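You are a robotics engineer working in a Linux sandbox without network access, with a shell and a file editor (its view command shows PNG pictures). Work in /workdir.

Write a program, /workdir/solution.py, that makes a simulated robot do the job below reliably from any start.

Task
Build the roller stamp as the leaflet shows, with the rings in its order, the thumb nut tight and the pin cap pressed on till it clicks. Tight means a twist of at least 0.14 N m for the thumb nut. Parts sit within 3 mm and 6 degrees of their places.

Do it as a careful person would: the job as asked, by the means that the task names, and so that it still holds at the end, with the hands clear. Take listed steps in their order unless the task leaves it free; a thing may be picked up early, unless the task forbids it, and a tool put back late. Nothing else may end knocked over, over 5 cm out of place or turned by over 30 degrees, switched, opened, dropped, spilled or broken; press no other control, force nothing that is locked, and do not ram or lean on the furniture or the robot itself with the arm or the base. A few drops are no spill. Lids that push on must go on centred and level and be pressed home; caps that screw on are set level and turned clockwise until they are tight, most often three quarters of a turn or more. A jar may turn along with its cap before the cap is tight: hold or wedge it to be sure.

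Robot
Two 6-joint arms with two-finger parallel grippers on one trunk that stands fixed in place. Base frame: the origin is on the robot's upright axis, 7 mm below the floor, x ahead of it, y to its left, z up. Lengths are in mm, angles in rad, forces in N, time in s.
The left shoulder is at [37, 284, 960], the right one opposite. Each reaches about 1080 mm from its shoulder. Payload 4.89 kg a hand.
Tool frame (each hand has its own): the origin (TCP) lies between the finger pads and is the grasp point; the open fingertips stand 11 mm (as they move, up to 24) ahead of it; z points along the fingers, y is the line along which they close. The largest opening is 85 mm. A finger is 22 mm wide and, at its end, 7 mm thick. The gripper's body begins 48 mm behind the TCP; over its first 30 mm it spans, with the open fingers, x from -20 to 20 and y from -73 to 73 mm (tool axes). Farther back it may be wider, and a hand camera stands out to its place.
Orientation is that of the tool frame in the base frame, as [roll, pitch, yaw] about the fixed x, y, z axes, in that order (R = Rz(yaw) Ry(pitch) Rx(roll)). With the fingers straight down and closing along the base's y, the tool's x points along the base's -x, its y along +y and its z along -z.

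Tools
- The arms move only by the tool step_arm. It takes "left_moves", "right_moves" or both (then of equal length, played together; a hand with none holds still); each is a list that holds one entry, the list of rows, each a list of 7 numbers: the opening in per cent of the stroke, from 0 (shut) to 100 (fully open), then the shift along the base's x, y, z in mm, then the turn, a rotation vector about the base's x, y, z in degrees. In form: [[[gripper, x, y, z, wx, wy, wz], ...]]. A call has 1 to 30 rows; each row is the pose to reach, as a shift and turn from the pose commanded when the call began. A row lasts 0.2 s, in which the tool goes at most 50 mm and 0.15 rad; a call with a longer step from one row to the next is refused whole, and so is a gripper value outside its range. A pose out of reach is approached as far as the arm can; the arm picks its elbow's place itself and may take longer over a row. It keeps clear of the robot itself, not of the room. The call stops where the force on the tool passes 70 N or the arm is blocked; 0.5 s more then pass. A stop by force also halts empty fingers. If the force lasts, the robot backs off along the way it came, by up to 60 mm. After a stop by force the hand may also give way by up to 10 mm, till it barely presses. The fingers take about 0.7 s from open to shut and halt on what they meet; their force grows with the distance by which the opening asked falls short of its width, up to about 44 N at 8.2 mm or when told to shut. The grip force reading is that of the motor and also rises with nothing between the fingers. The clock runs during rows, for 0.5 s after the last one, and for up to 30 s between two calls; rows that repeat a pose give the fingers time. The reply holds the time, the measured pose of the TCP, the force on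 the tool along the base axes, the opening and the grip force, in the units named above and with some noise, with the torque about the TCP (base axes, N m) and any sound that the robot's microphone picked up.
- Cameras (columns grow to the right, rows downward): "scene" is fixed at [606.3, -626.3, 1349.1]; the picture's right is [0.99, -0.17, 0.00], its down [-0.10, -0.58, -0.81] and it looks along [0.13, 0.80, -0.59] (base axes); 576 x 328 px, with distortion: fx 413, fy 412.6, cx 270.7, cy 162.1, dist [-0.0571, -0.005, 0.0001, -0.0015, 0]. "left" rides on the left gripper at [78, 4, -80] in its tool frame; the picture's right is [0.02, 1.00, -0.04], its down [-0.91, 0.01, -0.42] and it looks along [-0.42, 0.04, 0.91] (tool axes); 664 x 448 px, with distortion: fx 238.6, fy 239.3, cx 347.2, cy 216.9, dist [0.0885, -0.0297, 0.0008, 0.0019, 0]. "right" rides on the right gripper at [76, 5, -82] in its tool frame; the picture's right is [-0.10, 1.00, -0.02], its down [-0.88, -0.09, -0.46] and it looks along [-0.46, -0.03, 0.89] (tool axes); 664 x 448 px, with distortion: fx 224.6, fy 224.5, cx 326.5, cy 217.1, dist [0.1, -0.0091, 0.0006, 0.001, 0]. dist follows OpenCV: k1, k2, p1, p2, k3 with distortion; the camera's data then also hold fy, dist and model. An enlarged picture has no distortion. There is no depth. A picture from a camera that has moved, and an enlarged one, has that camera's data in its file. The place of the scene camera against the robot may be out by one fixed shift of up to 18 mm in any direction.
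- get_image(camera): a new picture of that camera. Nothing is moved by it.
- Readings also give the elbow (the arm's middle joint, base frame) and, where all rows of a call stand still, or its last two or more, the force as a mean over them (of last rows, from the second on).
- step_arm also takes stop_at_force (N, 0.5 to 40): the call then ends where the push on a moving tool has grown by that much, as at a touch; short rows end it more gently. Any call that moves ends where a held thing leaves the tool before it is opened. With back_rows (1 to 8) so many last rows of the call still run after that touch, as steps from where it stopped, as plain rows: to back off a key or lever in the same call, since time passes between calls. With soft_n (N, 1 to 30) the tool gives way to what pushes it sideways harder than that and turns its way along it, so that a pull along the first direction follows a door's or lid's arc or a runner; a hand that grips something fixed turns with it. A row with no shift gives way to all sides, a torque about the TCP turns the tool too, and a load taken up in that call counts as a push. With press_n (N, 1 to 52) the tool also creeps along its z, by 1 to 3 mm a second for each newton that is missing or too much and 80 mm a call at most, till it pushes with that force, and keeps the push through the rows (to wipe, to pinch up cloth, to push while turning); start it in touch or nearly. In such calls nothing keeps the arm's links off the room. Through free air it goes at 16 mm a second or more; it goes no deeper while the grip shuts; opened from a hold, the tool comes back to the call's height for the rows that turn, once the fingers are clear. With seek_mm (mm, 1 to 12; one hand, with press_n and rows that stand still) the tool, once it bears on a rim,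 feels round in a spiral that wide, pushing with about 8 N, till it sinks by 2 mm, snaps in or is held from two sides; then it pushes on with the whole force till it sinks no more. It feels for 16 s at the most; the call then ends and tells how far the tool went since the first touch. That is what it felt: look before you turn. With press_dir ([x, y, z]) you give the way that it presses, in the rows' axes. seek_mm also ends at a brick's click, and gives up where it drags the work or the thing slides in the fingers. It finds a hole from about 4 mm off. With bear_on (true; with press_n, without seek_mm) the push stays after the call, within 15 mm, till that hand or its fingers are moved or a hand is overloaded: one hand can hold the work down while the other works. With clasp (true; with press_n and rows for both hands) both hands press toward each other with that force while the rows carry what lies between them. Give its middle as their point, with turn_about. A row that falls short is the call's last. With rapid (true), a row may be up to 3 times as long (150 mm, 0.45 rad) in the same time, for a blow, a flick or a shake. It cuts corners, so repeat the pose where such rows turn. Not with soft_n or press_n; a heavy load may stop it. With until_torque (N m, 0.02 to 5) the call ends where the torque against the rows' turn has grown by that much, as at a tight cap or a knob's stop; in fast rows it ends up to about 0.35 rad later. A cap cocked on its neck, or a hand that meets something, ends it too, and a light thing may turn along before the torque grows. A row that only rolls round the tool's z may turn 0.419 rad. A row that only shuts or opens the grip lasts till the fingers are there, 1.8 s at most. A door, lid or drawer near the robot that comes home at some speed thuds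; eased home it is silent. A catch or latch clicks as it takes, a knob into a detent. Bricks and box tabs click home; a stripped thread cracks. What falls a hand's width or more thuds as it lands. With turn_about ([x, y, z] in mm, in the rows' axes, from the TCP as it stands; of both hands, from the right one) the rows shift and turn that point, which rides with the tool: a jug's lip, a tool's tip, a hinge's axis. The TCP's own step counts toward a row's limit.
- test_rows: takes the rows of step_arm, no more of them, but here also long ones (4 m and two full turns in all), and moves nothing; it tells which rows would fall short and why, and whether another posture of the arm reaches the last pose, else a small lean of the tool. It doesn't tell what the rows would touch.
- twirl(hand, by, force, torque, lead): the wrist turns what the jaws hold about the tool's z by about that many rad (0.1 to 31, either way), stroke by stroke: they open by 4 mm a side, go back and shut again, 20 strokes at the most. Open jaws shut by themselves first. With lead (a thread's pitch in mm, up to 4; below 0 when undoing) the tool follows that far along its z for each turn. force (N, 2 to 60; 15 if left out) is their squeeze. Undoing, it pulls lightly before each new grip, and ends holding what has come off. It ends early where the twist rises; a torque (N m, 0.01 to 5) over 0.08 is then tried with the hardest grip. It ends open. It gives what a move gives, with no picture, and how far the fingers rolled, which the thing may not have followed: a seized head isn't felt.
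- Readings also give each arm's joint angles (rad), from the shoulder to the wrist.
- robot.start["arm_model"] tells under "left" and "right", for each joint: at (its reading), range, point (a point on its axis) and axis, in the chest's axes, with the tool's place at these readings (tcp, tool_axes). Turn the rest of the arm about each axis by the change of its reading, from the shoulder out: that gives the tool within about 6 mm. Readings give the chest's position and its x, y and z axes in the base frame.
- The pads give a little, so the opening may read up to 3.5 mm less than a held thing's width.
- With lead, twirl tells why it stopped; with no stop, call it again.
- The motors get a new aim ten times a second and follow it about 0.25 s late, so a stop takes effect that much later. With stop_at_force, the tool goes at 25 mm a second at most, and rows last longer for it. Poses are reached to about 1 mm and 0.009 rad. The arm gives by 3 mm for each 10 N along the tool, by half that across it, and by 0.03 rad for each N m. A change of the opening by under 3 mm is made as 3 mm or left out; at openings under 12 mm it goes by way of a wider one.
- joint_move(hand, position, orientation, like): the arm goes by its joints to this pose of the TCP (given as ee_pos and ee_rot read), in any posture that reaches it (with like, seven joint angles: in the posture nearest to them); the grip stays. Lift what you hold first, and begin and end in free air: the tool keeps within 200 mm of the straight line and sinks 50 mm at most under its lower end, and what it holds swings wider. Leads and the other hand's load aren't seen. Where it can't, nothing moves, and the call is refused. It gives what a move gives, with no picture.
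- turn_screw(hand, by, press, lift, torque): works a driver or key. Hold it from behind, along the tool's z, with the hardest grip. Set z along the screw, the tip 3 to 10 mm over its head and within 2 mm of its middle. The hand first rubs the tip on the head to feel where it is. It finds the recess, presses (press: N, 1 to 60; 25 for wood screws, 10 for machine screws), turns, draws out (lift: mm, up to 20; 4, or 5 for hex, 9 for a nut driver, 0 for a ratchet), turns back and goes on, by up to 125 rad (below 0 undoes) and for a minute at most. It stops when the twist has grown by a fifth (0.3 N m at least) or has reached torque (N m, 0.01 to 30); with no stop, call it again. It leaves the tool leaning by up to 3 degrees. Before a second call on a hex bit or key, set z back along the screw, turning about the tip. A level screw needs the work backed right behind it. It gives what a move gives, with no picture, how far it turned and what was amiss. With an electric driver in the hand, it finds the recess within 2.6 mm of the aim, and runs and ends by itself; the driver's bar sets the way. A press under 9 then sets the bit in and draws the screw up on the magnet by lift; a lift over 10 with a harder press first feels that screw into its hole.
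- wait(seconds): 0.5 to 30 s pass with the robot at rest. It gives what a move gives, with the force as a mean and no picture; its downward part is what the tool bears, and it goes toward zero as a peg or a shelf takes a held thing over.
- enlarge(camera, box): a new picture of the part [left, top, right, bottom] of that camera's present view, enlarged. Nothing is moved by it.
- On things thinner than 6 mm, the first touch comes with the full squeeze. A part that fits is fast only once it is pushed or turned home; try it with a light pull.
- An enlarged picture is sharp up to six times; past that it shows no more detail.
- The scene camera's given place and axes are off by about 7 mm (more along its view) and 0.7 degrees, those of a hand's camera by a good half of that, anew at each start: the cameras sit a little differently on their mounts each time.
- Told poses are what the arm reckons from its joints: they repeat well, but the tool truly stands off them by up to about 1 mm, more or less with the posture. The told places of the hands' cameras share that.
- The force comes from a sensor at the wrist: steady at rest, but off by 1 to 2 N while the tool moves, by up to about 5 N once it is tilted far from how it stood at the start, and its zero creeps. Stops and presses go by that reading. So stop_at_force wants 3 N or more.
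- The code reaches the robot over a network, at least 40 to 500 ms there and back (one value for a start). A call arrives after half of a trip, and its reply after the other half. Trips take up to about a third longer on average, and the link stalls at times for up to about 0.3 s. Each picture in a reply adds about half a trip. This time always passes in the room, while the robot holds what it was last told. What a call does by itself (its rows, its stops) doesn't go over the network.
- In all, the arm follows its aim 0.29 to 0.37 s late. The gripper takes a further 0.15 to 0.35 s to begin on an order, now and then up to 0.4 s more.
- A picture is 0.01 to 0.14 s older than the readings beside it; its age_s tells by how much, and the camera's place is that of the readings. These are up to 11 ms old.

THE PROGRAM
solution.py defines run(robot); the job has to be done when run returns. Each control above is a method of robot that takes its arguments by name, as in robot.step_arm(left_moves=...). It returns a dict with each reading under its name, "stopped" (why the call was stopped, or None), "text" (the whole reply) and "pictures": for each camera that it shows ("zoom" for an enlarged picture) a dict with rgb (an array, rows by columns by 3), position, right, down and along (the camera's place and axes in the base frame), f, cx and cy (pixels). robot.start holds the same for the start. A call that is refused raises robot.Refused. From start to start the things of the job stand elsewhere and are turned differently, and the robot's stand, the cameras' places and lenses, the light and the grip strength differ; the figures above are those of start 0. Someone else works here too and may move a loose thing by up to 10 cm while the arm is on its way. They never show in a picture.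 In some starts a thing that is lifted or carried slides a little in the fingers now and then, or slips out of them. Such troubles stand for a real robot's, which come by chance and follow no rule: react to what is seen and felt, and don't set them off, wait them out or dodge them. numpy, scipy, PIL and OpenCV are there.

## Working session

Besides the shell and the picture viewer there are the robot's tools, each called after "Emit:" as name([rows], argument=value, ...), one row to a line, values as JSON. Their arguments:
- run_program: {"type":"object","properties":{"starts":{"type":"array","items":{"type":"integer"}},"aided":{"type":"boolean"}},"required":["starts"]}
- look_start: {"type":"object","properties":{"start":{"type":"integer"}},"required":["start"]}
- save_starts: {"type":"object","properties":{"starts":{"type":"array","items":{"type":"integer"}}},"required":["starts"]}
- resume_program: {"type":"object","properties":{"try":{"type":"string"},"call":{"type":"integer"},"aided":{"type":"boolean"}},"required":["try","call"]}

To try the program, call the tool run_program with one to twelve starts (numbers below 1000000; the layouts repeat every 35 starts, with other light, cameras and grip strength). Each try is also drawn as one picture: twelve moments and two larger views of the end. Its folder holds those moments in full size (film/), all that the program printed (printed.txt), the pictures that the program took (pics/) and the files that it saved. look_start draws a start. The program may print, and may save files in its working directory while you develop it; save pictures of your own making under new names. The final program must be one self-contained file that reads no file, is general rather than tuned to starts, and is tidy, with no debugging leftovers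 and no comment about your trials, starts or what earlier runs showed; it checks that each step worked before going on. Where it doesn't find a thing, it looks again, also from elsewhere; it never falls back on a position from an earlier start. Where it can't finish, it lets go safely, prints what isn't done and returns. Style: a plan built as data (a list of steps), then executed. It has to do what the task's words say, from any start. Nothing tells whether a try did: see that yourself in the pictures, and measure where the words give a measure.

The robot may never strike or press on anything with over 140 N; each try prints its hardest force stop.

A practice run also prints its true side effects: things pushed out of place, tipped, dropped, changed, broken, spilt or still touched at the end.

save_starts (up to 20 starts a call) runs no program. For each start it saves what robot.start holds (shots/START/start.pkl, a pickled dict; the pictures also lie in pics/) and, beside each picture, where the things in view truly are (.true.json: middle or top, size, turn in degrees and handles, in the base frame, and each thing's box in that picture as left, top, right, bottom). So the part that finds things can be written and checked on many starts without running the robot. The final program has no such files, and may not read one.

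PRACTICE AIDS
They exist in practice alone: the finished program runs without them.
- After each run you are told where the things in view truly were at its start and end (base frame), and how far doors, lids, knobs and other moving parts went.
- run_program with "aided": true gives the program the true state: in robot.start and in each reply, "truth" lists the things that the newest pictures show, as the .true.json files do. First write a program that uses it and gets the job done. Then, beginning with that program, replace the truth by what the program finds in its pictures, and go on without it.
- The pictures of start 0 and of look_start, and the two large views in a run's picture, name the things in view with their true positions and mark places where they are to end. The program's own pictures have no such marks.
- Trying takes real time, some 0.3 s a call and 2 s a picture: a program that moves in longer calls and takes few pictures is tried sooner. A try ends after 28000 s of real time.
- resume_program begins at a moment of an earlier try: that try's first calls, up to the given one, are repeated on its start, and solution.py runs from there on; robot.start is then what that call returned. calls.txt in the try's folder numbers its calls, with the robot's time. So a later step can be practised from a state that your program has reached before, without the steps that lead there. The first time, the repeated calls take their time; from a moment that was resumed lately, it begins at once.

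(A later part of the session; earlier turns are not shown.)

```bash
cd /workdir && ls && cat build.sh && wc -l src/* && ls dev && cat sl.sh ls.sh lg.sh
```

```text
a.txt
b.txt
base0.py
build.sh
dev
ed.py
lg.sh
lib.py
ls.sh
m1.png
m2.png
mkresume.py
mont.py
o1.txt
o2.txt
off.py
pics
runs
shots
sl.sh
solution.py
src
src_v1
src_v2
start0
t_cal.py
t_col.py
t_col2.py
t_dims.py
t_geom.py
t_geom2.py
t_kin.py
t_leaf.py
t_leaf2.py
t_leaf3.py
t_light.py
t_pad.py
t_plan.py
t_stray.py
t_stray0.py
t_surv.py
t_tum.py
t_x.py
truth.py
vf.py
#!/bin/bash
cd /workdir; cat src/*.py "$@" > solution.py; python -c "import ast;ast.parse(open('solution.py').read())"; cat src/*.py > lib.py
   94 src/10_geometry.py
   93 src/20_camera.py
  144 src/30_hand.py
  206 src/40_shapes.py
   88 src/45_parts.py
  159 src/50_fit.py
  171 src/60_survey.py
   55 src/62_strays.py
   42 src/65_leaflet.py
  102 src/70_room.py
  241 src/80_bench.py
  136 src/82_handling.py
  114 src/84_building.py
   99 src/86_fastening.py
   65 src/90_plan.py
 1809 total
collect.py
collect2.py
drop.py
exp1.py
exp2.py
old_parts.py
p.py
pads.py
rec.py
show.py
state.py
trace.py
#!/bin/bash
# shortest log
/workdir/ls.sh $1 | grep -v -E 'transfer .* None' | tac | awk '{if($2=="transfer"&&p==$1$2)next; p=$1$2; print}' | tac | grep -v -E 'look_closely.*sup (0.[789]|1.0)|seated|transfer.*cost 1?[0-9] |=====|nut height' | cut -c1-170
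#!/bin/bash
# short log
/workdir/lg.sh $1 | grep -v -E 'look_closely handle|any_way_up|look_at_mounted|look_at_load|slid True|is_seated|let go on purpose' | sed -E 's/ +/ /g; s/([0-9]\.[0-9])[0-9]+( |\])/\1\2/g' | cut -c1-190
#!/bin/bash
# lg.sh START [all]
R=$(ls -d /workdir/runs/*_start$1|tail -1)
if [ -n "$2" ]; then cut -c1-260 $R/log.txt; else grep -v '^\[v[0-9]*\]   ' $R/log.txt | sed 's/ tilt \[ *-*0\. *-*0\.\]//'| cut -c1-260; fi
```

```bash
cd /workdir && cat src/10_geometry.py src/20_camera.py src/30_hand.py
```

```text
"""Builds the roller stamp that the leaflet shows.

The hand cameras find the parts and read the order of the rings.  The job is then laid out as a
list of steps, and each step is carried out and checked before the next one begins.
Lengths are in mm, angles in degrees unless a name says otherwise, poses are 4 x 4 matrices.
"""
import collections
import copy
import functools
import itertools
from dataclasses import dataclass, replace
from typing import Callable

import cv2
import numpy as np
from scipy import ndimage
from scipy.optimize import least_squares
from scipy.spatial import ConvexHull
from scipy.spatial.transform import Rotation

UP = np.array([0.0, 0.0, 1.0])
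FINGERS_DOWN = np.diag([-1.0, 1.0, -1.0])


class Setback(Exception):
    """A step did not work this time; it may be tried again."""


# ---------------------------------------------------------------------------------- geometry


def pose_of(position=(0, 0, 0), axes=None):
    pose = np.eye(4)
    pose[:3, 3] = position
    if axes is not None:
        pose[:3, :3] = axes
    return pose


def turn(vector):
    """The rotation matrix of a rotation vector."""
    return cv2.Rodrigues(np.radians(np.asarray(vector, float)))[0]


def turn_vector(axes):
    return Rotation.from_matrix(axes).as_rotvec(degrees=True)


def spin(angle):
    return turn([0, 0, angle])


def apply(pose, points):
    return np.asarray(points, float) @ pose[:3, :3].T + pose[:3, 3]


def inverse(pose):
    return pose_of(-pose[:3, 3] @ pose[:3, :3], pose[:3, :3].T)


def shifted(pose, shift):
    return pose_of(pose[:3, 3] + shift, pose[:3, :3])


def at_height(pose, z):
    return shifted(pose, UP * (z - pose[2, 3]))


def nudged(pose, change):
    """The pose after a shift and a turn about its own origin, both given in the outer axes."""
    return pose_of(pose[:3, 3] + change[:3], turn(change[3:6]) @ pose[:3, :3])


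def unit(vectors):
    return vectors / np.maximum(np.linalg.norm(vectors, axis=-1, keepdims=True), 1e-9)


def wrap(angle, period=360.0):
    return (angle + period / 2) % period - period / 2


def heading(vector):
    return np.degrees(np.arctan2(vector[1], vector[0]))


def swing(start, end):
    """The shortest rotation vector that takes one direction to another."""
    normal = np.cross(start, end)
    return unit(normal) * np.degrees(np.arctan2(np.linalg.norm(normal), np.dot(start, end)))


def tool_axes(yaw=0.0, tilt=0.0):
    """Fingers down and turned by yaw; a tilt above zero swings them away from the camera's side."""
    return spin(yaw) @ turn([0, -tilt, 0]) @ FINGERS_DOWN


# ----------------------------------------------------------------------------------- cameras


def camera_pose(picture):
    axes = np.column_stack([picture["right"], picture["down"], picture["along"]])
    return pose_of(picture["position"], Rotation.from_matrix(axes).as_matrix())


class Lens:
    """Maps points in a camera's frame to its pixels."""

    def __init__(self, picture):
        self.focal = np.array([picture["f"], picture.get("fy", picture["f"])], float)
        self.centre = np.array([picture["cx"], picture["cy"]], float)
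        self.dist = np.array(picture.get("dist", np.zeros(5)), float)
        self.size = np.array(picture["rgb"].shape[1::-1])

    def project(self, points):
        depth = np.maximum(points[..., 2], 0.1 * np.hypot(points[..., 0], points[..., 1]) + 1e-6)
        x, y = points[..., 0] / depth, points[..., 1] / depth
        if self.dist.any():
            k1, k2, p1, p2, k3 = self.dist
            r2 = np.minimum(x * x + y * y, 2.6)
            gain = 1 + r2 * (k1 + r2 * (k2 + r2 * k3))
            x, y = x * gain + 2 * p1 * x * y + p2 * (r2 + 2 * x * x), y * gain + 2 * p2 * x * y + p1 * (r2 + 2 * y * y)
        return np.stack([x, y], -1) * self.focal + self.centre

    def rays(self, pixels):
        flat = (np.asarray(pixels, float).reshape(-1, 1, 2) - self.centre) / self.focal
        flat = cv2.undistortPoints(flat, np.eye(3), self.dist)[:, 0]
        return unit(np.column_stack([flat, np.ones(len(flat))]))

    def covers(self, pixels, margin=0.0):
        return np.all((pixels >= margin) & (pixels <= self.size - 1 - margin), axis=-1)


class View:
    """A picture of a hand camera, with the state of that hand when it was taken."""

    def __init__(self, picture, hand):
        self.hand = hand
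        self.lens = Lens(picture)
        self.told = camera_pose(picture)
        self.tool = self.told @ inverse(hand.mount)
        self.gripper = Thing(gripper_shape(round(hand.opening)), self.tool)
        self.held = [hand.load.at(self.tool @ hand.load.pose)] if hand.load else []
        self.rgb = cv2.GaussianBlur(np.asarray(picture["rgb"], np.float32), (0, 0), 0.8)
        self.colours, self.shades = None, None  # by name: which pixels have a colour, and how markedly

    @property
    def pose(self):
        return self.told @ self.hand.correction

    @property
    def eye(self):
        return self.pose[:3, 3]

    def in_tool_frame(self):
        """The same picture, for measuring what the hand holds."""
        view = copy.copy(self)
        view.told, view.tool, view.gripper, view.held = self.hand.mount, np.eye(4), self.gripper.at(np.eye(4)), []
        return view

    def project(self, points):
        return self.lens.project(apply(inverse(self.pose), points))

    def rays(self, pixels):
        return self.lens.rays(pixels) @ self.pose[:3, :3].T

    def on_level(self, pixels, z):
        rays = self.rays(pixels)
        return self.eye + rays * ((z - self.eye[2]) / np.minimum(rays[:, 2:], -1e-3))

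    def pixels_per_mm(self, point):
        return self.lens.focal[0] / max(apply(inverse(self.pose), point)[2], 1.0)

    def silhouette(self, things, grow=0, within=np.inf):
        """The pixels that the things cover, grown by so many pixels; pieces farther off than `within` are left out."""
        mask = np.zeros(self.lens.size[::-1], np.uint8)
        for thing in things:
            for solid in thing.shape.solids:
                points = apply(inverse(self.pose), thing.world(solid))
                if points[:, 2].min() > 1 and np.linalg.norm(points.mean(0)) < within:
                    hull = cv2.convexHull(np.round(8 * self.lens.project(points)).astype(np.int32))
                    cv2.fillConvexPoly(mask, hull, 1, shift=3)
        return cv2.dilate(mask, np.ones((2 * grow + 1,) * 2, np.uint8)) > 0


def sample(image, pixels):
    """The image's values at a two-dimensional array of pixel positions."""
    return cv2.remap(image, pixels.astype(np.float32), None, cv2.INTER_LINEAR, borderMode=cv2.BORDER_REPLICATE)


# ------------------------------------------------------------------------------------- hands

STROKE = 85.0
FINE = 0.6  # as near as the arm can be brought to a pose
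UPPER_ARM, FOREARM, WRIST_OFFSET, WRIST_LINK, TOOL_LENGTH = 425.0, 392.0, 134.0, 100.0, 242.0
LONGEST_STRETCH = UPPER_ARM + FOREARM - 25.0
WIDEST_ROLL = 165.0


def fingertip(opening):
    """How far the fingertips stand ahead of the TCP: they swing on links as the jaws close."""
    return np.sqrt(57.1 ** 2 - (opening / 2 - 5.7) ** 2) - 32.7


class Hand:
    """One arm with its gripper and its camera."""

    def __init__(self, robot, side):
        self.robot, self.side = robot, side
        self.sign = 1.0 if side == "left" else -1.0
        self.clicked = False  # whether a click was heard since the hand last took a part
        self.read(robot.start)
        self.grip = min(self.opening, STROKE)
        self.shoulder = np.add(robot.start["chest position"], robot.start["arm_model"][side]["point"][0])
        picture = robot.start["pictures"][side]
        self.lens = Lens(picture)
        self.mount = inverse(self.pose) @ camera_pose(picture)
        self.correction = np.eye(4)
        self.load = None  # the part in the fingers, in the tool frame

    def read(self, reply):
        axes = Rotation.from_euler("xyz", reply[self.side + "_ee_rot"]).as_matrix()
        self.pose = pose_of(reply[self.side + "_ee_pos"], axes)
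        self.twist = float(reply[self.side + "_wrist_torque"][2])
        self.opening = float(reply[self.side + "_gripper_width"])
        self.clicked |= any(word in str(reply.get("heard")) for word in ("snap", "click"))
        return reply

    @property
    def grips(self):
        """Whether something keeps the fingers from closing as far as they were told."""
        return self.opening > self.grip + 2

    # what the arm can reach

    def bearing(self, pose):
        """The heading of the arm's plane when the tool is at this pose."""
        wrist = pose[:3, 3] - TOOL_LENGTH * pose[:3, 2] - self.shoulder
        return heading(wrist) + self.sign * np.degrees(np.arcsin(WRIST_OFFSET / np.hypot(*wrist[:2])))

    def wrist(self, pose):
        """The wrist's two joints when the tool is at this pose, and the normal of the arm's plane."""
        across = spin(self.bearing(pose))[:, 1]
        outer = pose[:3, 3] - TOOL_LENGTH * pose[:3, 2]
        return outer, outer - WRIST_LINK * unit(np.cross(pose[:3, 2], across)), across

    def posture(self, pose):
        """How far the arm is stretched at this pose, and how far its last joint is rolled."""
        outer, inner, across = self.wrist(pose)
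        arm = inner - self.shoulder
        return np.linalg.norm(arm - (arm @ across) * across), heading((inner - outer) @ pose[:3, :3])

    def bulk(self, pose, opening):
        """Points all over the gripper, the camera and the underside of the wrist."""
        points = np.vstack([gripper_shape(round(opening)).surface, CAMERA_SHAPE.surface])
        joints = [joint + ring_of(radius, -60) for joint in self.wrist(pose)[:2] for radius in (20, 40, 60)]
        return np.vstack([apply(pose, points), *joints])

    def distance(self, points):
        return np.linalg.norm((points - self.shoulder)[..., :2], axis=-1)

    def reaches(self, *poses):
        return all(stretch < LONGEST_STRETCH and abs(roll) < WIDEST_ROLL for stretch, roll in map(self.posture, poses))

    # moving

    def play(self, rows, **options):
        """Plays rows of shifts and turns with the present grip."""
        rows = [[100.0 * self.grip / STROKE, *map(float, row)] for row in rows]
        return self.read(self.robot.step_arm(**{self.side + "_moves": [rows]}, **options))

    def lean_and_yaw(self, pose):
        """The tool's lean from upright and its yaw, counted so that the wrist can turn through it."""
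        lean = swing(-UP, pose[:3, 2])
        bearing = self.bearing(pose)
        return np.append(lean, bearing + wrap(heading(turn(-lean) @ -pose[:3, 0]) - bearing))

    def way(self, goal, stride):
        """Evenly spaced poses on the straight way to a goal."""
        shift = goal[:3, 3] - self.pose[:3, 3]
        first, last = self.lean_and_yaw(self.pose), self.lean_and_yaw(goal)
        angle = np.linalg.norm((last - first)[:3]) + abs((last - first)[3])
        count = int(max(np.linalg.norm(shift) / stride, angle / 7.5)) + 1
        return [pose_of(self.pose[:3, 3] + step, turn(between[:3]) @ tool_axes(between[3]))
                for step, between in zip(np.linspace(0, shift, count + 1)[1:], np.linspace(first, last, count + 1)[1:])]

    def row_to(self, pose):
        return np.append(pose[:3, 3] - self.pose[:3, 3], turn_vector(pose[:3, :3] @ self.pose[:3, :3].T))

    def move(self, goal, within=2.0, stride=40.0):
        """Goes straight to a pose, and makes up for a miss of more than `within` mm or degrees."""
        for _ in range(3):
            if np.abs(self.row_to(goal)).max() < within:
                return
            way = self.way(goal, stride)
            for first in range(0, len(way), 21):
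                stopped = self.play([self.row_to(pose) for pose in way[first:first + 21]])["stopped"]
                if stopped:
                    raise Setback(f"the {self.side} hand was stopped: {stopped}")
        if np.abs(self.row_to(goal)).max() > 4 * within:
            raise Setback(f"the {self.side} hand fell short")

    def lower(self, depth, force, stride=4.0):
        """Goes straight down, and tells whether something stopped it with about that force."""
        count = min(int(depth / stride) + 1, 30)
        rows = [[0, 0, -depth * row / count, 0, 0, 0] for row in range(1, count + 1)]
        return bool(self.play(rows, stop_at_force=force)["stopped"])

    def press(self, force, seconds, **options):
        """Creeps straight down until it pushes with the force, and goes on pushing."""
        return self.play([np.zeros(6)] * min(round(5 * seconds), 30), press_n=force, press_dir=[0, 0, -1], **options)

        self.grip = float(np.clip(opening, 0, STROKE))
        return self.play([np.zeros(6)] * 3)

    def rest(self, seconds=0.5):
        return self.read(self.robot.wait(seconds=seconds))

    # looking

    def look(self):
        return View(self.robot.get_image(camera=self.side)["pictures"][self.side], self)

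    def look_at(self, points):
        """An enlarged picture that takes in these points."""
        pixels = self.lens.project(apply(inverse(self.pose @ self.mount @ self.correction), points))
        low, high = np.clip([pixels.min(0), pixels.max(0)], 0, self.lens.size)
        half = self.lens.size / 2 * max(*((high - low) / self.lens.size), 1 / 6)
        middle = np.clip((low + high) / 2, half, self.lens.size - half)
        box = [int(round(value)) for value in (*(middle - half), *(middle + half))]
        return View(self.robot.enlarge(camera=self.side, box=box)["pictures"]["zoom"], self)
```

```bash
cd /workdir && cat src/40_shapes.py src/45_parts.py src/50_fit.py
```

```text
# ------------------------------------------------------------------------------------ shapes


def ring_of(radius, z, x=0.0, count=24):
    angles = np.arange(count) * 2 * np.pi / count
    return np.column_stack([x + radius * np.cos(angles), radius * np.sin(angles), np.full(count, z)])


def hexagon(flats, z):
    return ring_of(flats / np.sqrt(3), z, count=6)


def box(xs, ys, zs):
    return np.array(list(itertools.product(xs, ys, zs)), float)


class Shape:
    """A part at its nominal size: convex solids that take up room, and the edges that a camera sees."""

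    def __init__(self):
        self.solids, self.planes, self.rods = [], [], []
        self.points, self.tangents = np.zeros((0, 3)), np.zeros((0, 3))

    @property
    def corners(self):
        return np.vstack(self.solids)

    def surface(self):
        """Points all over the solids, about 3 mm apart."""
        points = []
        for a, b, c in np.vstack([solid[ConvexHull(solid).simplices] for solid in self.solids]):
            count = int(np.linalg.norm([a - b, b - c, c - a], axis=1).max() / 3) + 1
            i, j = np.triu_indices(count + 1)
            points.append(a + np.outer(i / count, b - a) + np.outer(1 - j / count, c - a))
        points = np.vstack([self.corners, *points])
        return points[np.unique(np.round(points / 3), axis=0, return_index=True)[1]]

    def add(self, other, pose):
        """Takes in another shape that stands at this pose."""
        for solid in other.solids:
            self.solid(apply(pose, solid))
        for radius, start, end in other.rods:
            self.rod(radius, apply(pose, start), apply(pose, end))
        return self.edge(apply(pose, other.points), other.tangents @ pose[:3, :3].T)

    def solid(self, *corners):
        self.solids.append(np.vstack(corners))
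        self.planes.append(np.unique(ConvexHull(self.solids[-1]).equations.round(5), axis=0))
        return self

    def edge(self, points, tangents):
        self.points = np.vstack([self.points, points])
        self.tangents = np.vstack([self.tangents, unit(np.broadcast_to(tangents, points.shape))])
        return self

    def line(self, start, end):
        start, end = np.array(start, float), np.array(end, float)
        parts = np.linspace(0.12, 0.88, 6 + int(np.linalg.norm(end - start) / 3))[:, None]
        return self.edge(start + parts * (end - start), end - start)

    def outline(self, corners):
        for start, end in zip(corners, np.roll(corners, 1, axis=0)):
            self.line(start, end)
        return self

    def circle(self, radius, z, x=0.0, arc=(0, 180)):
        points = ring_of(radius, 0, count=24 + int(2 * radius))
        angles = np.abs(heading(points.T))
        points = points[(angles >= arc[0]) & (angles <= arc[1])]
        return self.edge(points + [x, 0, z], np.cross(UP, points))

    def rod(self, radius, start, end):
        self.rods.append((radius, np.array(start, float), np.array(end, float)))
        return self

    def cylinder(self, radius, bottom, top, x=0.0):
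        return self.rod(radius, (x, 0, bottom), (x, 0, top)).solid(ring_of(radius, bottom, x), ring_of(radius, top, x))

    def drum(self, radius, bottom, top):
        return self.cylinder(radius, bottom, top).circle(radius, bottom).circle(radius, top)

    def edges(self, eye):
        """Points and tangents of all edges, with the outlines of the round walls as seen from `eye`."""
        points, tangents = [self.points], [self.tangents]
        for radius, start, end in self.rods:
            length, axis = np.linalg.norm(end - start), unit(end - start)
            away = eye - start - axis * ((eye - start) @ axis)
            near = radius / np.linalg.norm(away)
            middles = start + np.outer(np.linspace(1, length - 1, 2 + int(length / 2)), axis)
            for side in (1, -1) if near < 0.6 else ():
                points.append(middles + near * (near * away + side * np.sqrt(1 - near ** 2) * np.cross(axis, away)))
                tangents.append(np.tile(axis, (len(middles), 1)))
        return np.vstack(points), np.vstack(tangents)

    def hides(self, points, eye, margin):
        """Which of the points lie behind this shape, grown by the margin."""
        hidden = np.zeros(len(points), bool)
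        for planes in self.planes:
            outside = points @ planes[:, :3].T + planes[:, 3] - margin
            rate = (eye - points) @ planes[:, :3].T
            rate[np.abs(rate) < 1e-9] = 1e-9
            enter = np.where(rate < 0, -outside / rate, 0).max(1)
            leave = np.where(rate > 0, -outside / rate, 1).min(1)
            hidden |= enter < leave
        return hidden


@dataclass
class Thing:
    """A shape of some size at some pose."""
    shape: Shape
    pose: np.ndarray
    scale: float = 1.0

    @property
    def position(self):
        return self.pose[:3, 3]

    @property
    def corners(self):
        return self.world(self.shape.corners)

    @property
    def surface(self):
        return self.world(self.shape.surface)

    @property
    def yaw(self):
        return heading(self.pose[:3, 0])

    @property
    def middle(self):
        return self.world((self.shape.corners.min(0) + self.shape.corners.max(0)) / 2)

    @property
    def tilt(self):
        return np.degrees(np.arccos(np.clip(self.pose[2, 2], -1, 1)))

    @property
    def size(self):
        return np.ptp(self.shape.corners, axis=0).max() * self.scale

    def at(self, pose):
        return replace(self, pose=pose)

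    def centred(self, middle, axes):
        """The same thing with its middle at that point."""
        turned = self.at(pose_of(axes=axes))
        return self.at(shifted(turned.pose, middle - turned.middle))

    def reversed(self):
        return self.centred(self.middle, self.pose[:3, :3] * (1, -1, -1))

    def settled(self, table, tolerance):
        """The thing upright on the table, provided that none of its corners has to move farther than that."""
        flat = self.centred(self.middle, turn(swing(self.pose[:3, 2], UP)) @ self.pose[:3, :3])
        flat = self.at(at_height(flat.pose, table))
        return flat if np.linalg.norm(flat.corners - self.corners, axis=1).max() < tolerance else self

    def world(self, points):
        return apply(self.pose, np.asarray(points, float) * self.scale)

    def local(self, points):
        return apply(inverse(self.pose), points) / self.scale

    def hides(self, points, eye, margin):
        return self.shape.hides(self.local(points), self.local(eye), margin)

    def contains(self, points):
        points = self.local(points)
        return np.any([(points @ planes[:, :3].T + planes[:, 3]).max(1) < 0 for planes in self.shape.planes], axis=0)


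@functools.cache
def gripper_shape(opening):
    """Fingers, links and palm, in the tool frame."""
    shape, tip, gap = Shape(), fingertip(opening), opening / 2
    for side in np.array([[1, 1, 1], [1, -1, 1]]):
        shape.solid(side * box((-11, 11), (gap, gap + 7), (tip - 38, tip - 8)), side * box((-9, 9), (gap, gap + 7), (tip,)))
        shape.solid(side * box((-7, 7), (gap + 3, gap + 14), (tip - 45, tip - 6)))
        shape.solid(side * box((-19.5, 19.5), (gap + 1, gap + 14), (tip - 50, tip - 37)),
                    side * box((-19.5, 19.5), (6, 19), (-83, -70)))
        shape.solid(side * box((-13.5, 13.5), (gap + 8, gap + 32), (tip - 57, tip - 43)),
                    side * box((-13.5, 13.5), (30, 60 + opening / 9), (-88, -62 - opening / 5)))
    shape.solid(box((-15, 15), (-20, 20), (-48,)), box((-15, 15), (-42, 42), (-66, -95)))
    shape.solid(ring_of(43, -90), ring_of(43, -200))
    return shape.solid(box((-54, -30), (-20, 20), (-117, -78)))


CAMERA_SHAPE = Shape().solid(box((60, 104), (-22, 22), (-116, -78)))


def pads_shape(opening):
    """The sharp edges of the two finger pads that the hand's own camera sees."""
    shape, tip, gap = Shape(), fingertip(opening), opening / 2 + 0.22
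    rubber, back, heel, taper = gap + 1.56, gap + 6.64, tip - 37.55, tip - 8
    lines = [((11, rubber, heel), (11, rubber, taper)), ((11, back, heel), (11, back, taper)),
             ((11, rubber, heel), (11, back, heel)), ((8.55, gap, tip), (8.55, back, tip)),
             ((-11, gap, heel), (-11, gap, taper)), ((-8.55, gap, tip), (8.55, gap, tip)),
             ((-11, gap, heel), (-11, rubber, heel)), ((-11, gap, heel), (11, gap, heel))]
    for side, (start, end) in itertools.product(np.array([[1, 1, 1], [1, -1, 1]]), lines):
        shape.line(side * start, side * end)
    return shape


# --------------------------------------------------------------------------- the kit's parts

AXLE, PIN = 0.0, 37.6  # where the two posts stand along the handle
POST_TOP = {AXLE: 75.0, PIN: 64.5}
PLATE_TOP, FLANGE_TOP, RING_HEIGHT = 7.0, 3.5, 11.0
POST_FOOT, DISC_SEAT, THREAD_START, NUT_SEAT, CAP_SEAT = 8.0, 56.0, 70.5, 64.5, 59.0  # heights at which parts come to rest


def handle_shape():
    """The origin lies under the axle; x points from the grip to the pin."""
    shape = Shape().solid(*(ring_of(radius, z, x) for radius, x in ((27, AXLE), (13, PIN)) for z in (0, PLATE_TOP)))
    shape.circle(27, PLATE_TOP, arc=(68, 158)).circle(13, PLATE_TOP, PIN, arc=(0, 68))
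    for side in (1, -1):
        outward = spin(side * 68.1)[:, 0]
        shape.line(27 * outward + (AXLE, 0, PLATE_TOP), 13 * outward + (PIN, 0, PLATE_TOP))
        shape.line((-41, 9 * side, PLATE_TOP), (-26, 9 * side, PLATE_TOP))
        shape.rod(4, (-107, 9 * side, 12), (-46, 9 * side, 12))
    for x, radius, bottom, top in ((AXLE, 4, PLATE_TOP, 63.5), (AXLE, 3, 65, 74), (PIN, 3, PLATE_TOP, 63.5)):
        shape.cylinder(radius, bottom, top, x).circle(radius, top, x)
    for x, top in POST_TOP.items():
        shape.solid(ring_of(3, top - 1, x), ring_of(2, top, x)).circle(2, top, x)
    rounding = 4 * unit(box((-1, 0, 1), (-1, 0, 1), (-1, 0, 1)))
    shape.solid(*(corner + rounding for corner in box((-108, -45), (-9, 9), (4, 12))))
    return shape.rod(4, (-108, -8, 12), (-108, 8, 12)).solid(box((-42, -20), (-9, 9), (0, PLATE_TOP)))


def hub_shape():
    shape = Shape().drum(20, 0.2, FLANGE_TOP - 0.2).solid(hexagon(18, FLANGE_TOP), hexagon(18, 46), ring_of(7, 48))
    for foot, head in zip(hexagon(18, FLANGE_TOP), hexagon(18, 46)):
        shape.line(foot, head - 10 * UP).line(head - 10 * UP, head)
    return shape.outline(hexagon(18, 46)).circle(4.3, 48)


def ring_shape():
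    return Shape().drum(24, 0, RING_HEIGHT).outline(hexagon(18.6, RING_HEIGHT)).outline(hexagon(18.6, 0))


def disc_shape():
    return Shape().drum(20, 0.3, 7.7)


def nut_shape():
    return Shape().drum(12.8, 4.1, 13.7).circle(3.35, 14).drum(7, 0, 4.1).circle(3.35, 0)


def roller_shape():
    return Shape().drum(12, 3.2, 46.9).drum(7, 46.9, 49.8).drum(7, 0.2, 3.2)


def cap_shape():
    return Shape().drum(7.5, 0, 11.7).circle(7.5, 8.3).solid(ring_of(7.5, 11.7), ring_of(4.8, 14)).circle(3.5, 0)


def faces(count, first=0):
    """Directions evenly spread round a part's axis."""
    return ring_of(1, 0, count=count) @ spin(first).T


@dataclass(frozen=True)
class Kind:
    """What has to be known of a part to find and to hold it."""
    shape: Shape
    colour: str
    width: float  # between the pads
    hold: tuple  # the point by which it is held
    depth: float  # how far the fingertips reach past that point
    faces: np.ndarray  # directions in which the pads may close on it
    period: int = 0  # the turn after which it looks the same, 0 for a round part
    reversible: bool = False  # whether it is the same either way up

    def by_its_ends(self):
        length = self.shape.corners[:, 2].max()
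        return replace(self, width=length, hold=(0, 0, length / 2), faces=np.array([UP, -UP]))


RING_COLOURS = ("red", "blue", "yellow", "green")
KINDS = {
    "handle": Kind(handle_shape(), "grey", 26, (-58, 0, 8), 5, faces(2, 90), period=360),
    **{colour + " ring": Kind(ring_shape(), colour, 48.8, (0, 0, 5.5), 2, faces(18, 10), period=60, reversible=True)
       for colour in RING_COLOURS},
    "hub": Kind(hub_shape(), "white", 18, (0, 0, 33), 8, faces(6, 30), period=60),
    "side disc": Kind(disc_shape(), "white", 40, (0, 0, 4), 2, faces(24), reversible=True),
    "ink roller": Kind(roller_shape(), "dark", 24, (0, 0, 35), 7, faces(24), reversible=True),
    "thumb nut": Kind(nut_shape(), "yellow", 25.6, (0, 0, 9), 5, faces(24)),
    "pin cap": Kind(cap_shape(), "dark", 15, (0, 0, 7), 4.5, faces(24)),
}


# ------------------------------------------------------------------ fitting shapes to pictures

CLEAR_EDGE = 4.0  # grey levels a pixel


@dataclass
class Edges:
    """Points on a thing's visible edges (in its own frame), their pixels in a view and the normals there."""
    view: View
    points: np.ndarray
    pixels: np.ndarray
    normals: np.ndarray
    weights: np.ndarray = None

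    def misfit(self, thing):
        return np.sum((self.view.project(thing.world(self.points)) - self.pixels) * self.normals, axis=1)


def expected_edges(view, thing, others=()):
    points, tangents = thing.shape.edges(thing.local(view.eye))
    world = thing.world(points)
    pixels = view.project(world)
    along = unit(view.project(thing.world(points + 0.1 * tangents)) - pixels)
    seen = view.lens.covers(pixels, 4) & ~thing.hides(world, view.eye, -0.15)
    for other in (*others, view.gripper, *view.held) if thing.shape.solids else ():
        seen &= ~other.hides(world, view.eye, 0.8)
    return Edges(view, points[seen], pixels[seen], along[seen][:, ::-1] * [1, -1])


def edge_strength(edges, reach):
    """For each point, how sharply the colour changes along its normal, out to `reach` pixels either way."""
    offsets = np.arange(-reach - 1, reach + 1.25, 0.5)
    across = edges.pixels[:, None] + offsets[:, None] * edges.normals[:, None]
    along = (edges.normals[:, ::-1] * [1, -1])[:, None]
    profile = np.mean([sample(edges.view.rgb, across + step * along) for step in (-1.5, 0, 1.5)], axis=0)
    return offsets[2:-2], np.linalg.norm(profile[:, 4:] - profile[:, :-4], axis=2) / 2


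def found_edges(view, thing, reach, others=()):
    """Moves each expected edge point to the picture's nearest strong edge within `reach` pixels."""
    edges = expected_edges(view, thing, others)
    if not len(edges.points):
        return replace(edges, weights=np.zeros(0))
    offsets, strength = edge_strength(edges, np.ceil(reach))
    before, here, after = strength[:, :-2], strength[:, 1:-1], strength[:, 2:]
    appeal = np.sqrt(here) * ((here >= before) & (here > after)) * np.exp(-(offsets[1:-1] / reach) ** 2)
    best = np.arange(len(here)), appeal.argmax(1)
    bend = np.maximum(2 * here[best] - before[best] - after[best], 1e-6)
    offset = offsets[1:-1][best[1]] + np.clip(0.25 * (after[best] - before[best]) / bend, -0.5, 0.5)
    weights = np.clip((here[best] - 1.0) / CLEAR_EDGE, 0, 1) * (appeal[best] > 0)
    return replace(edges, pixels=edges.pixels + offset[:, None] * edges.normals, weights=weights)


def softened(misfit, width):
    """Residuals whose squares grow only slowly beyond the width, so that stray edges count little."""
    return np.sign(misfit) * width * np.sqrt(np.log1p((misfit / width) ** 2))


def refine(views, thing, slack, others=(), reach=2.0):
    """Fits a thing's pose to the views; `slack` says how far its place, turn and size (per cent) may be out."""
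    slack = np.asarray(slack, float)
    free = np.flatnonzero(slack)

    def changed(values):
        change = np.zeros(7)
        change[free] = values
        return Thing(thing.shape, nudged(thing.pose, change), thing.scale * (1 + change[6] / 100))

    def residuals(values, matches, width):
        moved = changed(values)
        misfits = [softened(edges.misfit(moved), width) * edges.weights / 2 for edges in matches]
        return np.concatenate([*misfits, values / slack[free]])

    values = np.zeros(len(free))
    for stage in reach * np.array([1, 0.6, 0.35, 0.2, 0.1]):
        reaches = [max(stage * view.pixels_per_mm(thing.position), 2.5) for view in views]
        matches = [found_edges(view, changed(values), pixels, others) for view, pixels in zip(views, reaches)]
        values = least_squares(residuals, values, args=(matches, np.mean(reaches) / 4), max_nfev=12).x
    return changed(values)


def support(views, thing, others=()):
    """The share of the thing's expected edges that the views do show."""
    matches = [found_edges(view, thing, 4.0, others) for view in views]
    hits = [edges.weights * (np.abs(edges.misfit(thing)) < 1.0 + 0.15 * edges.view.pixels_per_mm(thing.position))
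            for edges in matches]
    return np.concatenate(hits).sum() / max(sum(map(len, hits)), 30)


def best_fit(views, starts, slack, others=(), reach=2.0):
    """Fits a thing from each of several starts; gives the best fit and its support."""
    fits = [refine(views, start, slack, others, reach) for start in starts]
    return max(((fit, support(views, fit, others)) for fit in fits), key=lambda entry: entry[1])


class EdgeDirections:
    """A view's edges, shrunk and softened, for trying a shape in many places at once."""

    def __init__(self, view, shrink=1.0):
        self.shrink = min(shrink, 1.0)
        small = cv2.resize(view.rgb, None, fx=self.shrink, fy=self.shrink, interpolation=cv2.INTER_AREA)
        small = cv2.GaussianBlur(small, (0, 0), 0.8)
        dx, dy = (cv2.Sobel(small, cv2.CV_32F, *order, scale=1 / 8) for order in ((1, 0), (0, 1)))
        power = (dx * dx + dy * dy).sum(2) + CLEAR_EDGE ** 2
        self.doubled = np.pad(((dx + 1j * dy) ** 2).sum(2) / power, 1)

    def agreement(self, pixels, normals):
        """Near 1 where the view has an edge with that normal, 0 where it has none, -1 where it has one across."""
        cells = np.clip((pixels + 0.5) * self.shrink + 1, 0, np.array(self.doubled.shape[::-1]) - 1).astype(int)
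        return (self.doubled[cells[..., 1], cells[..., 0]] * (normals[..., 0] - 1j * normals[..., 1]) ** 2).real


def placements(view, things, radius, step, others=()):
    """Each thing after the level shift (within the radius) that best lays its edges on the view's; the best come first."""
    density, scored = view.pixels_per_mm(things[0].position), []
    directions = EdgeDirections(view, 1 / step / density)
    steps = np.arange(-radius * density, radius * density, 1 / directions.shrink)
    shifts = np.stack(np.meshgrid(steps, steps), -1).reshape(-1, 2)
    for thing in things:
        edges = expected_edges(view, thing, others)
        if len(edges.points) >= 10:
            score = directions.agreement(edges.pixels + shifts[:, None], edges.normals).mean(1)
            middle = thing.world(edges.points.mean(0))
            found = view.on_level(view.project(middle) + shifts[score.argmax()], middle[2])[0]
            scored.append((score.max(), thing.at(shifted(thing.pose, found - middle))))
    return [thing for _, thing in sorted(scored, key=lambda entry: -entry[0])] or things


def search(view, thing, radius, yaws=(0,), others=()):
    """The thing after the level shift and the turn about its own axis that fit the view best."""
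    turned = [thing.at(thing.pose @ pose_of(axes=spin(yaw))) for yaw in yaws]
    return placements(view, turned, radius, 0.5, others)[0]


def calibrate(hand):
    """Finds how the camera truly sits on the hand, from where it sees the open finger pads."""
    hand.correction = np.eye(4)
    shape = pads_shape(hand.opening)
    margins = box((-9, 9), (-9, 9), (0,))
    views = [hand.look_at(apply(hand.pose, (half[:, None] + margins).reshape(-1, 3))) for half in np.split(shape.points, 2)]
    for view in views:
        view.rgb = 255 * (view.rgb / 255) ** 0.6
        view.told, view.tool = views[0].told, views[0].tool
    told = Thing(shape, views[0].tool)
    shifts = box(*[np.arange(-14, 14.1, 0.7)] * 3)
    shifts = shifts[np.linalg.norm(shifts, axis=1) < 16]
    score = 0
    for view in views:
        edges, directions = expected_edges(view, told), EdgeDirections(view, 2.0 / view.pixels_per_mm(told.position))
        for point, normal in zip(told.world(edges.points), edges.normals):
            score = score + directions.agreement(view.project(point + shifts), normal)
    fits = [refine(views, told.at(shifted(told.pose, shift)), (8, 8, 8, 1, 1, 1), reach=0.8)
            for shift in shifts[np.argsort(-score)[:5]]]
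    seen = max(fits, key=lambda fit: support(views, fit))
    quality = support(views, seen)
    hand.correction = inverse(views[0].told) @ told.pose @ inverse(seen.pose) @ views[0].told
    return quality
```

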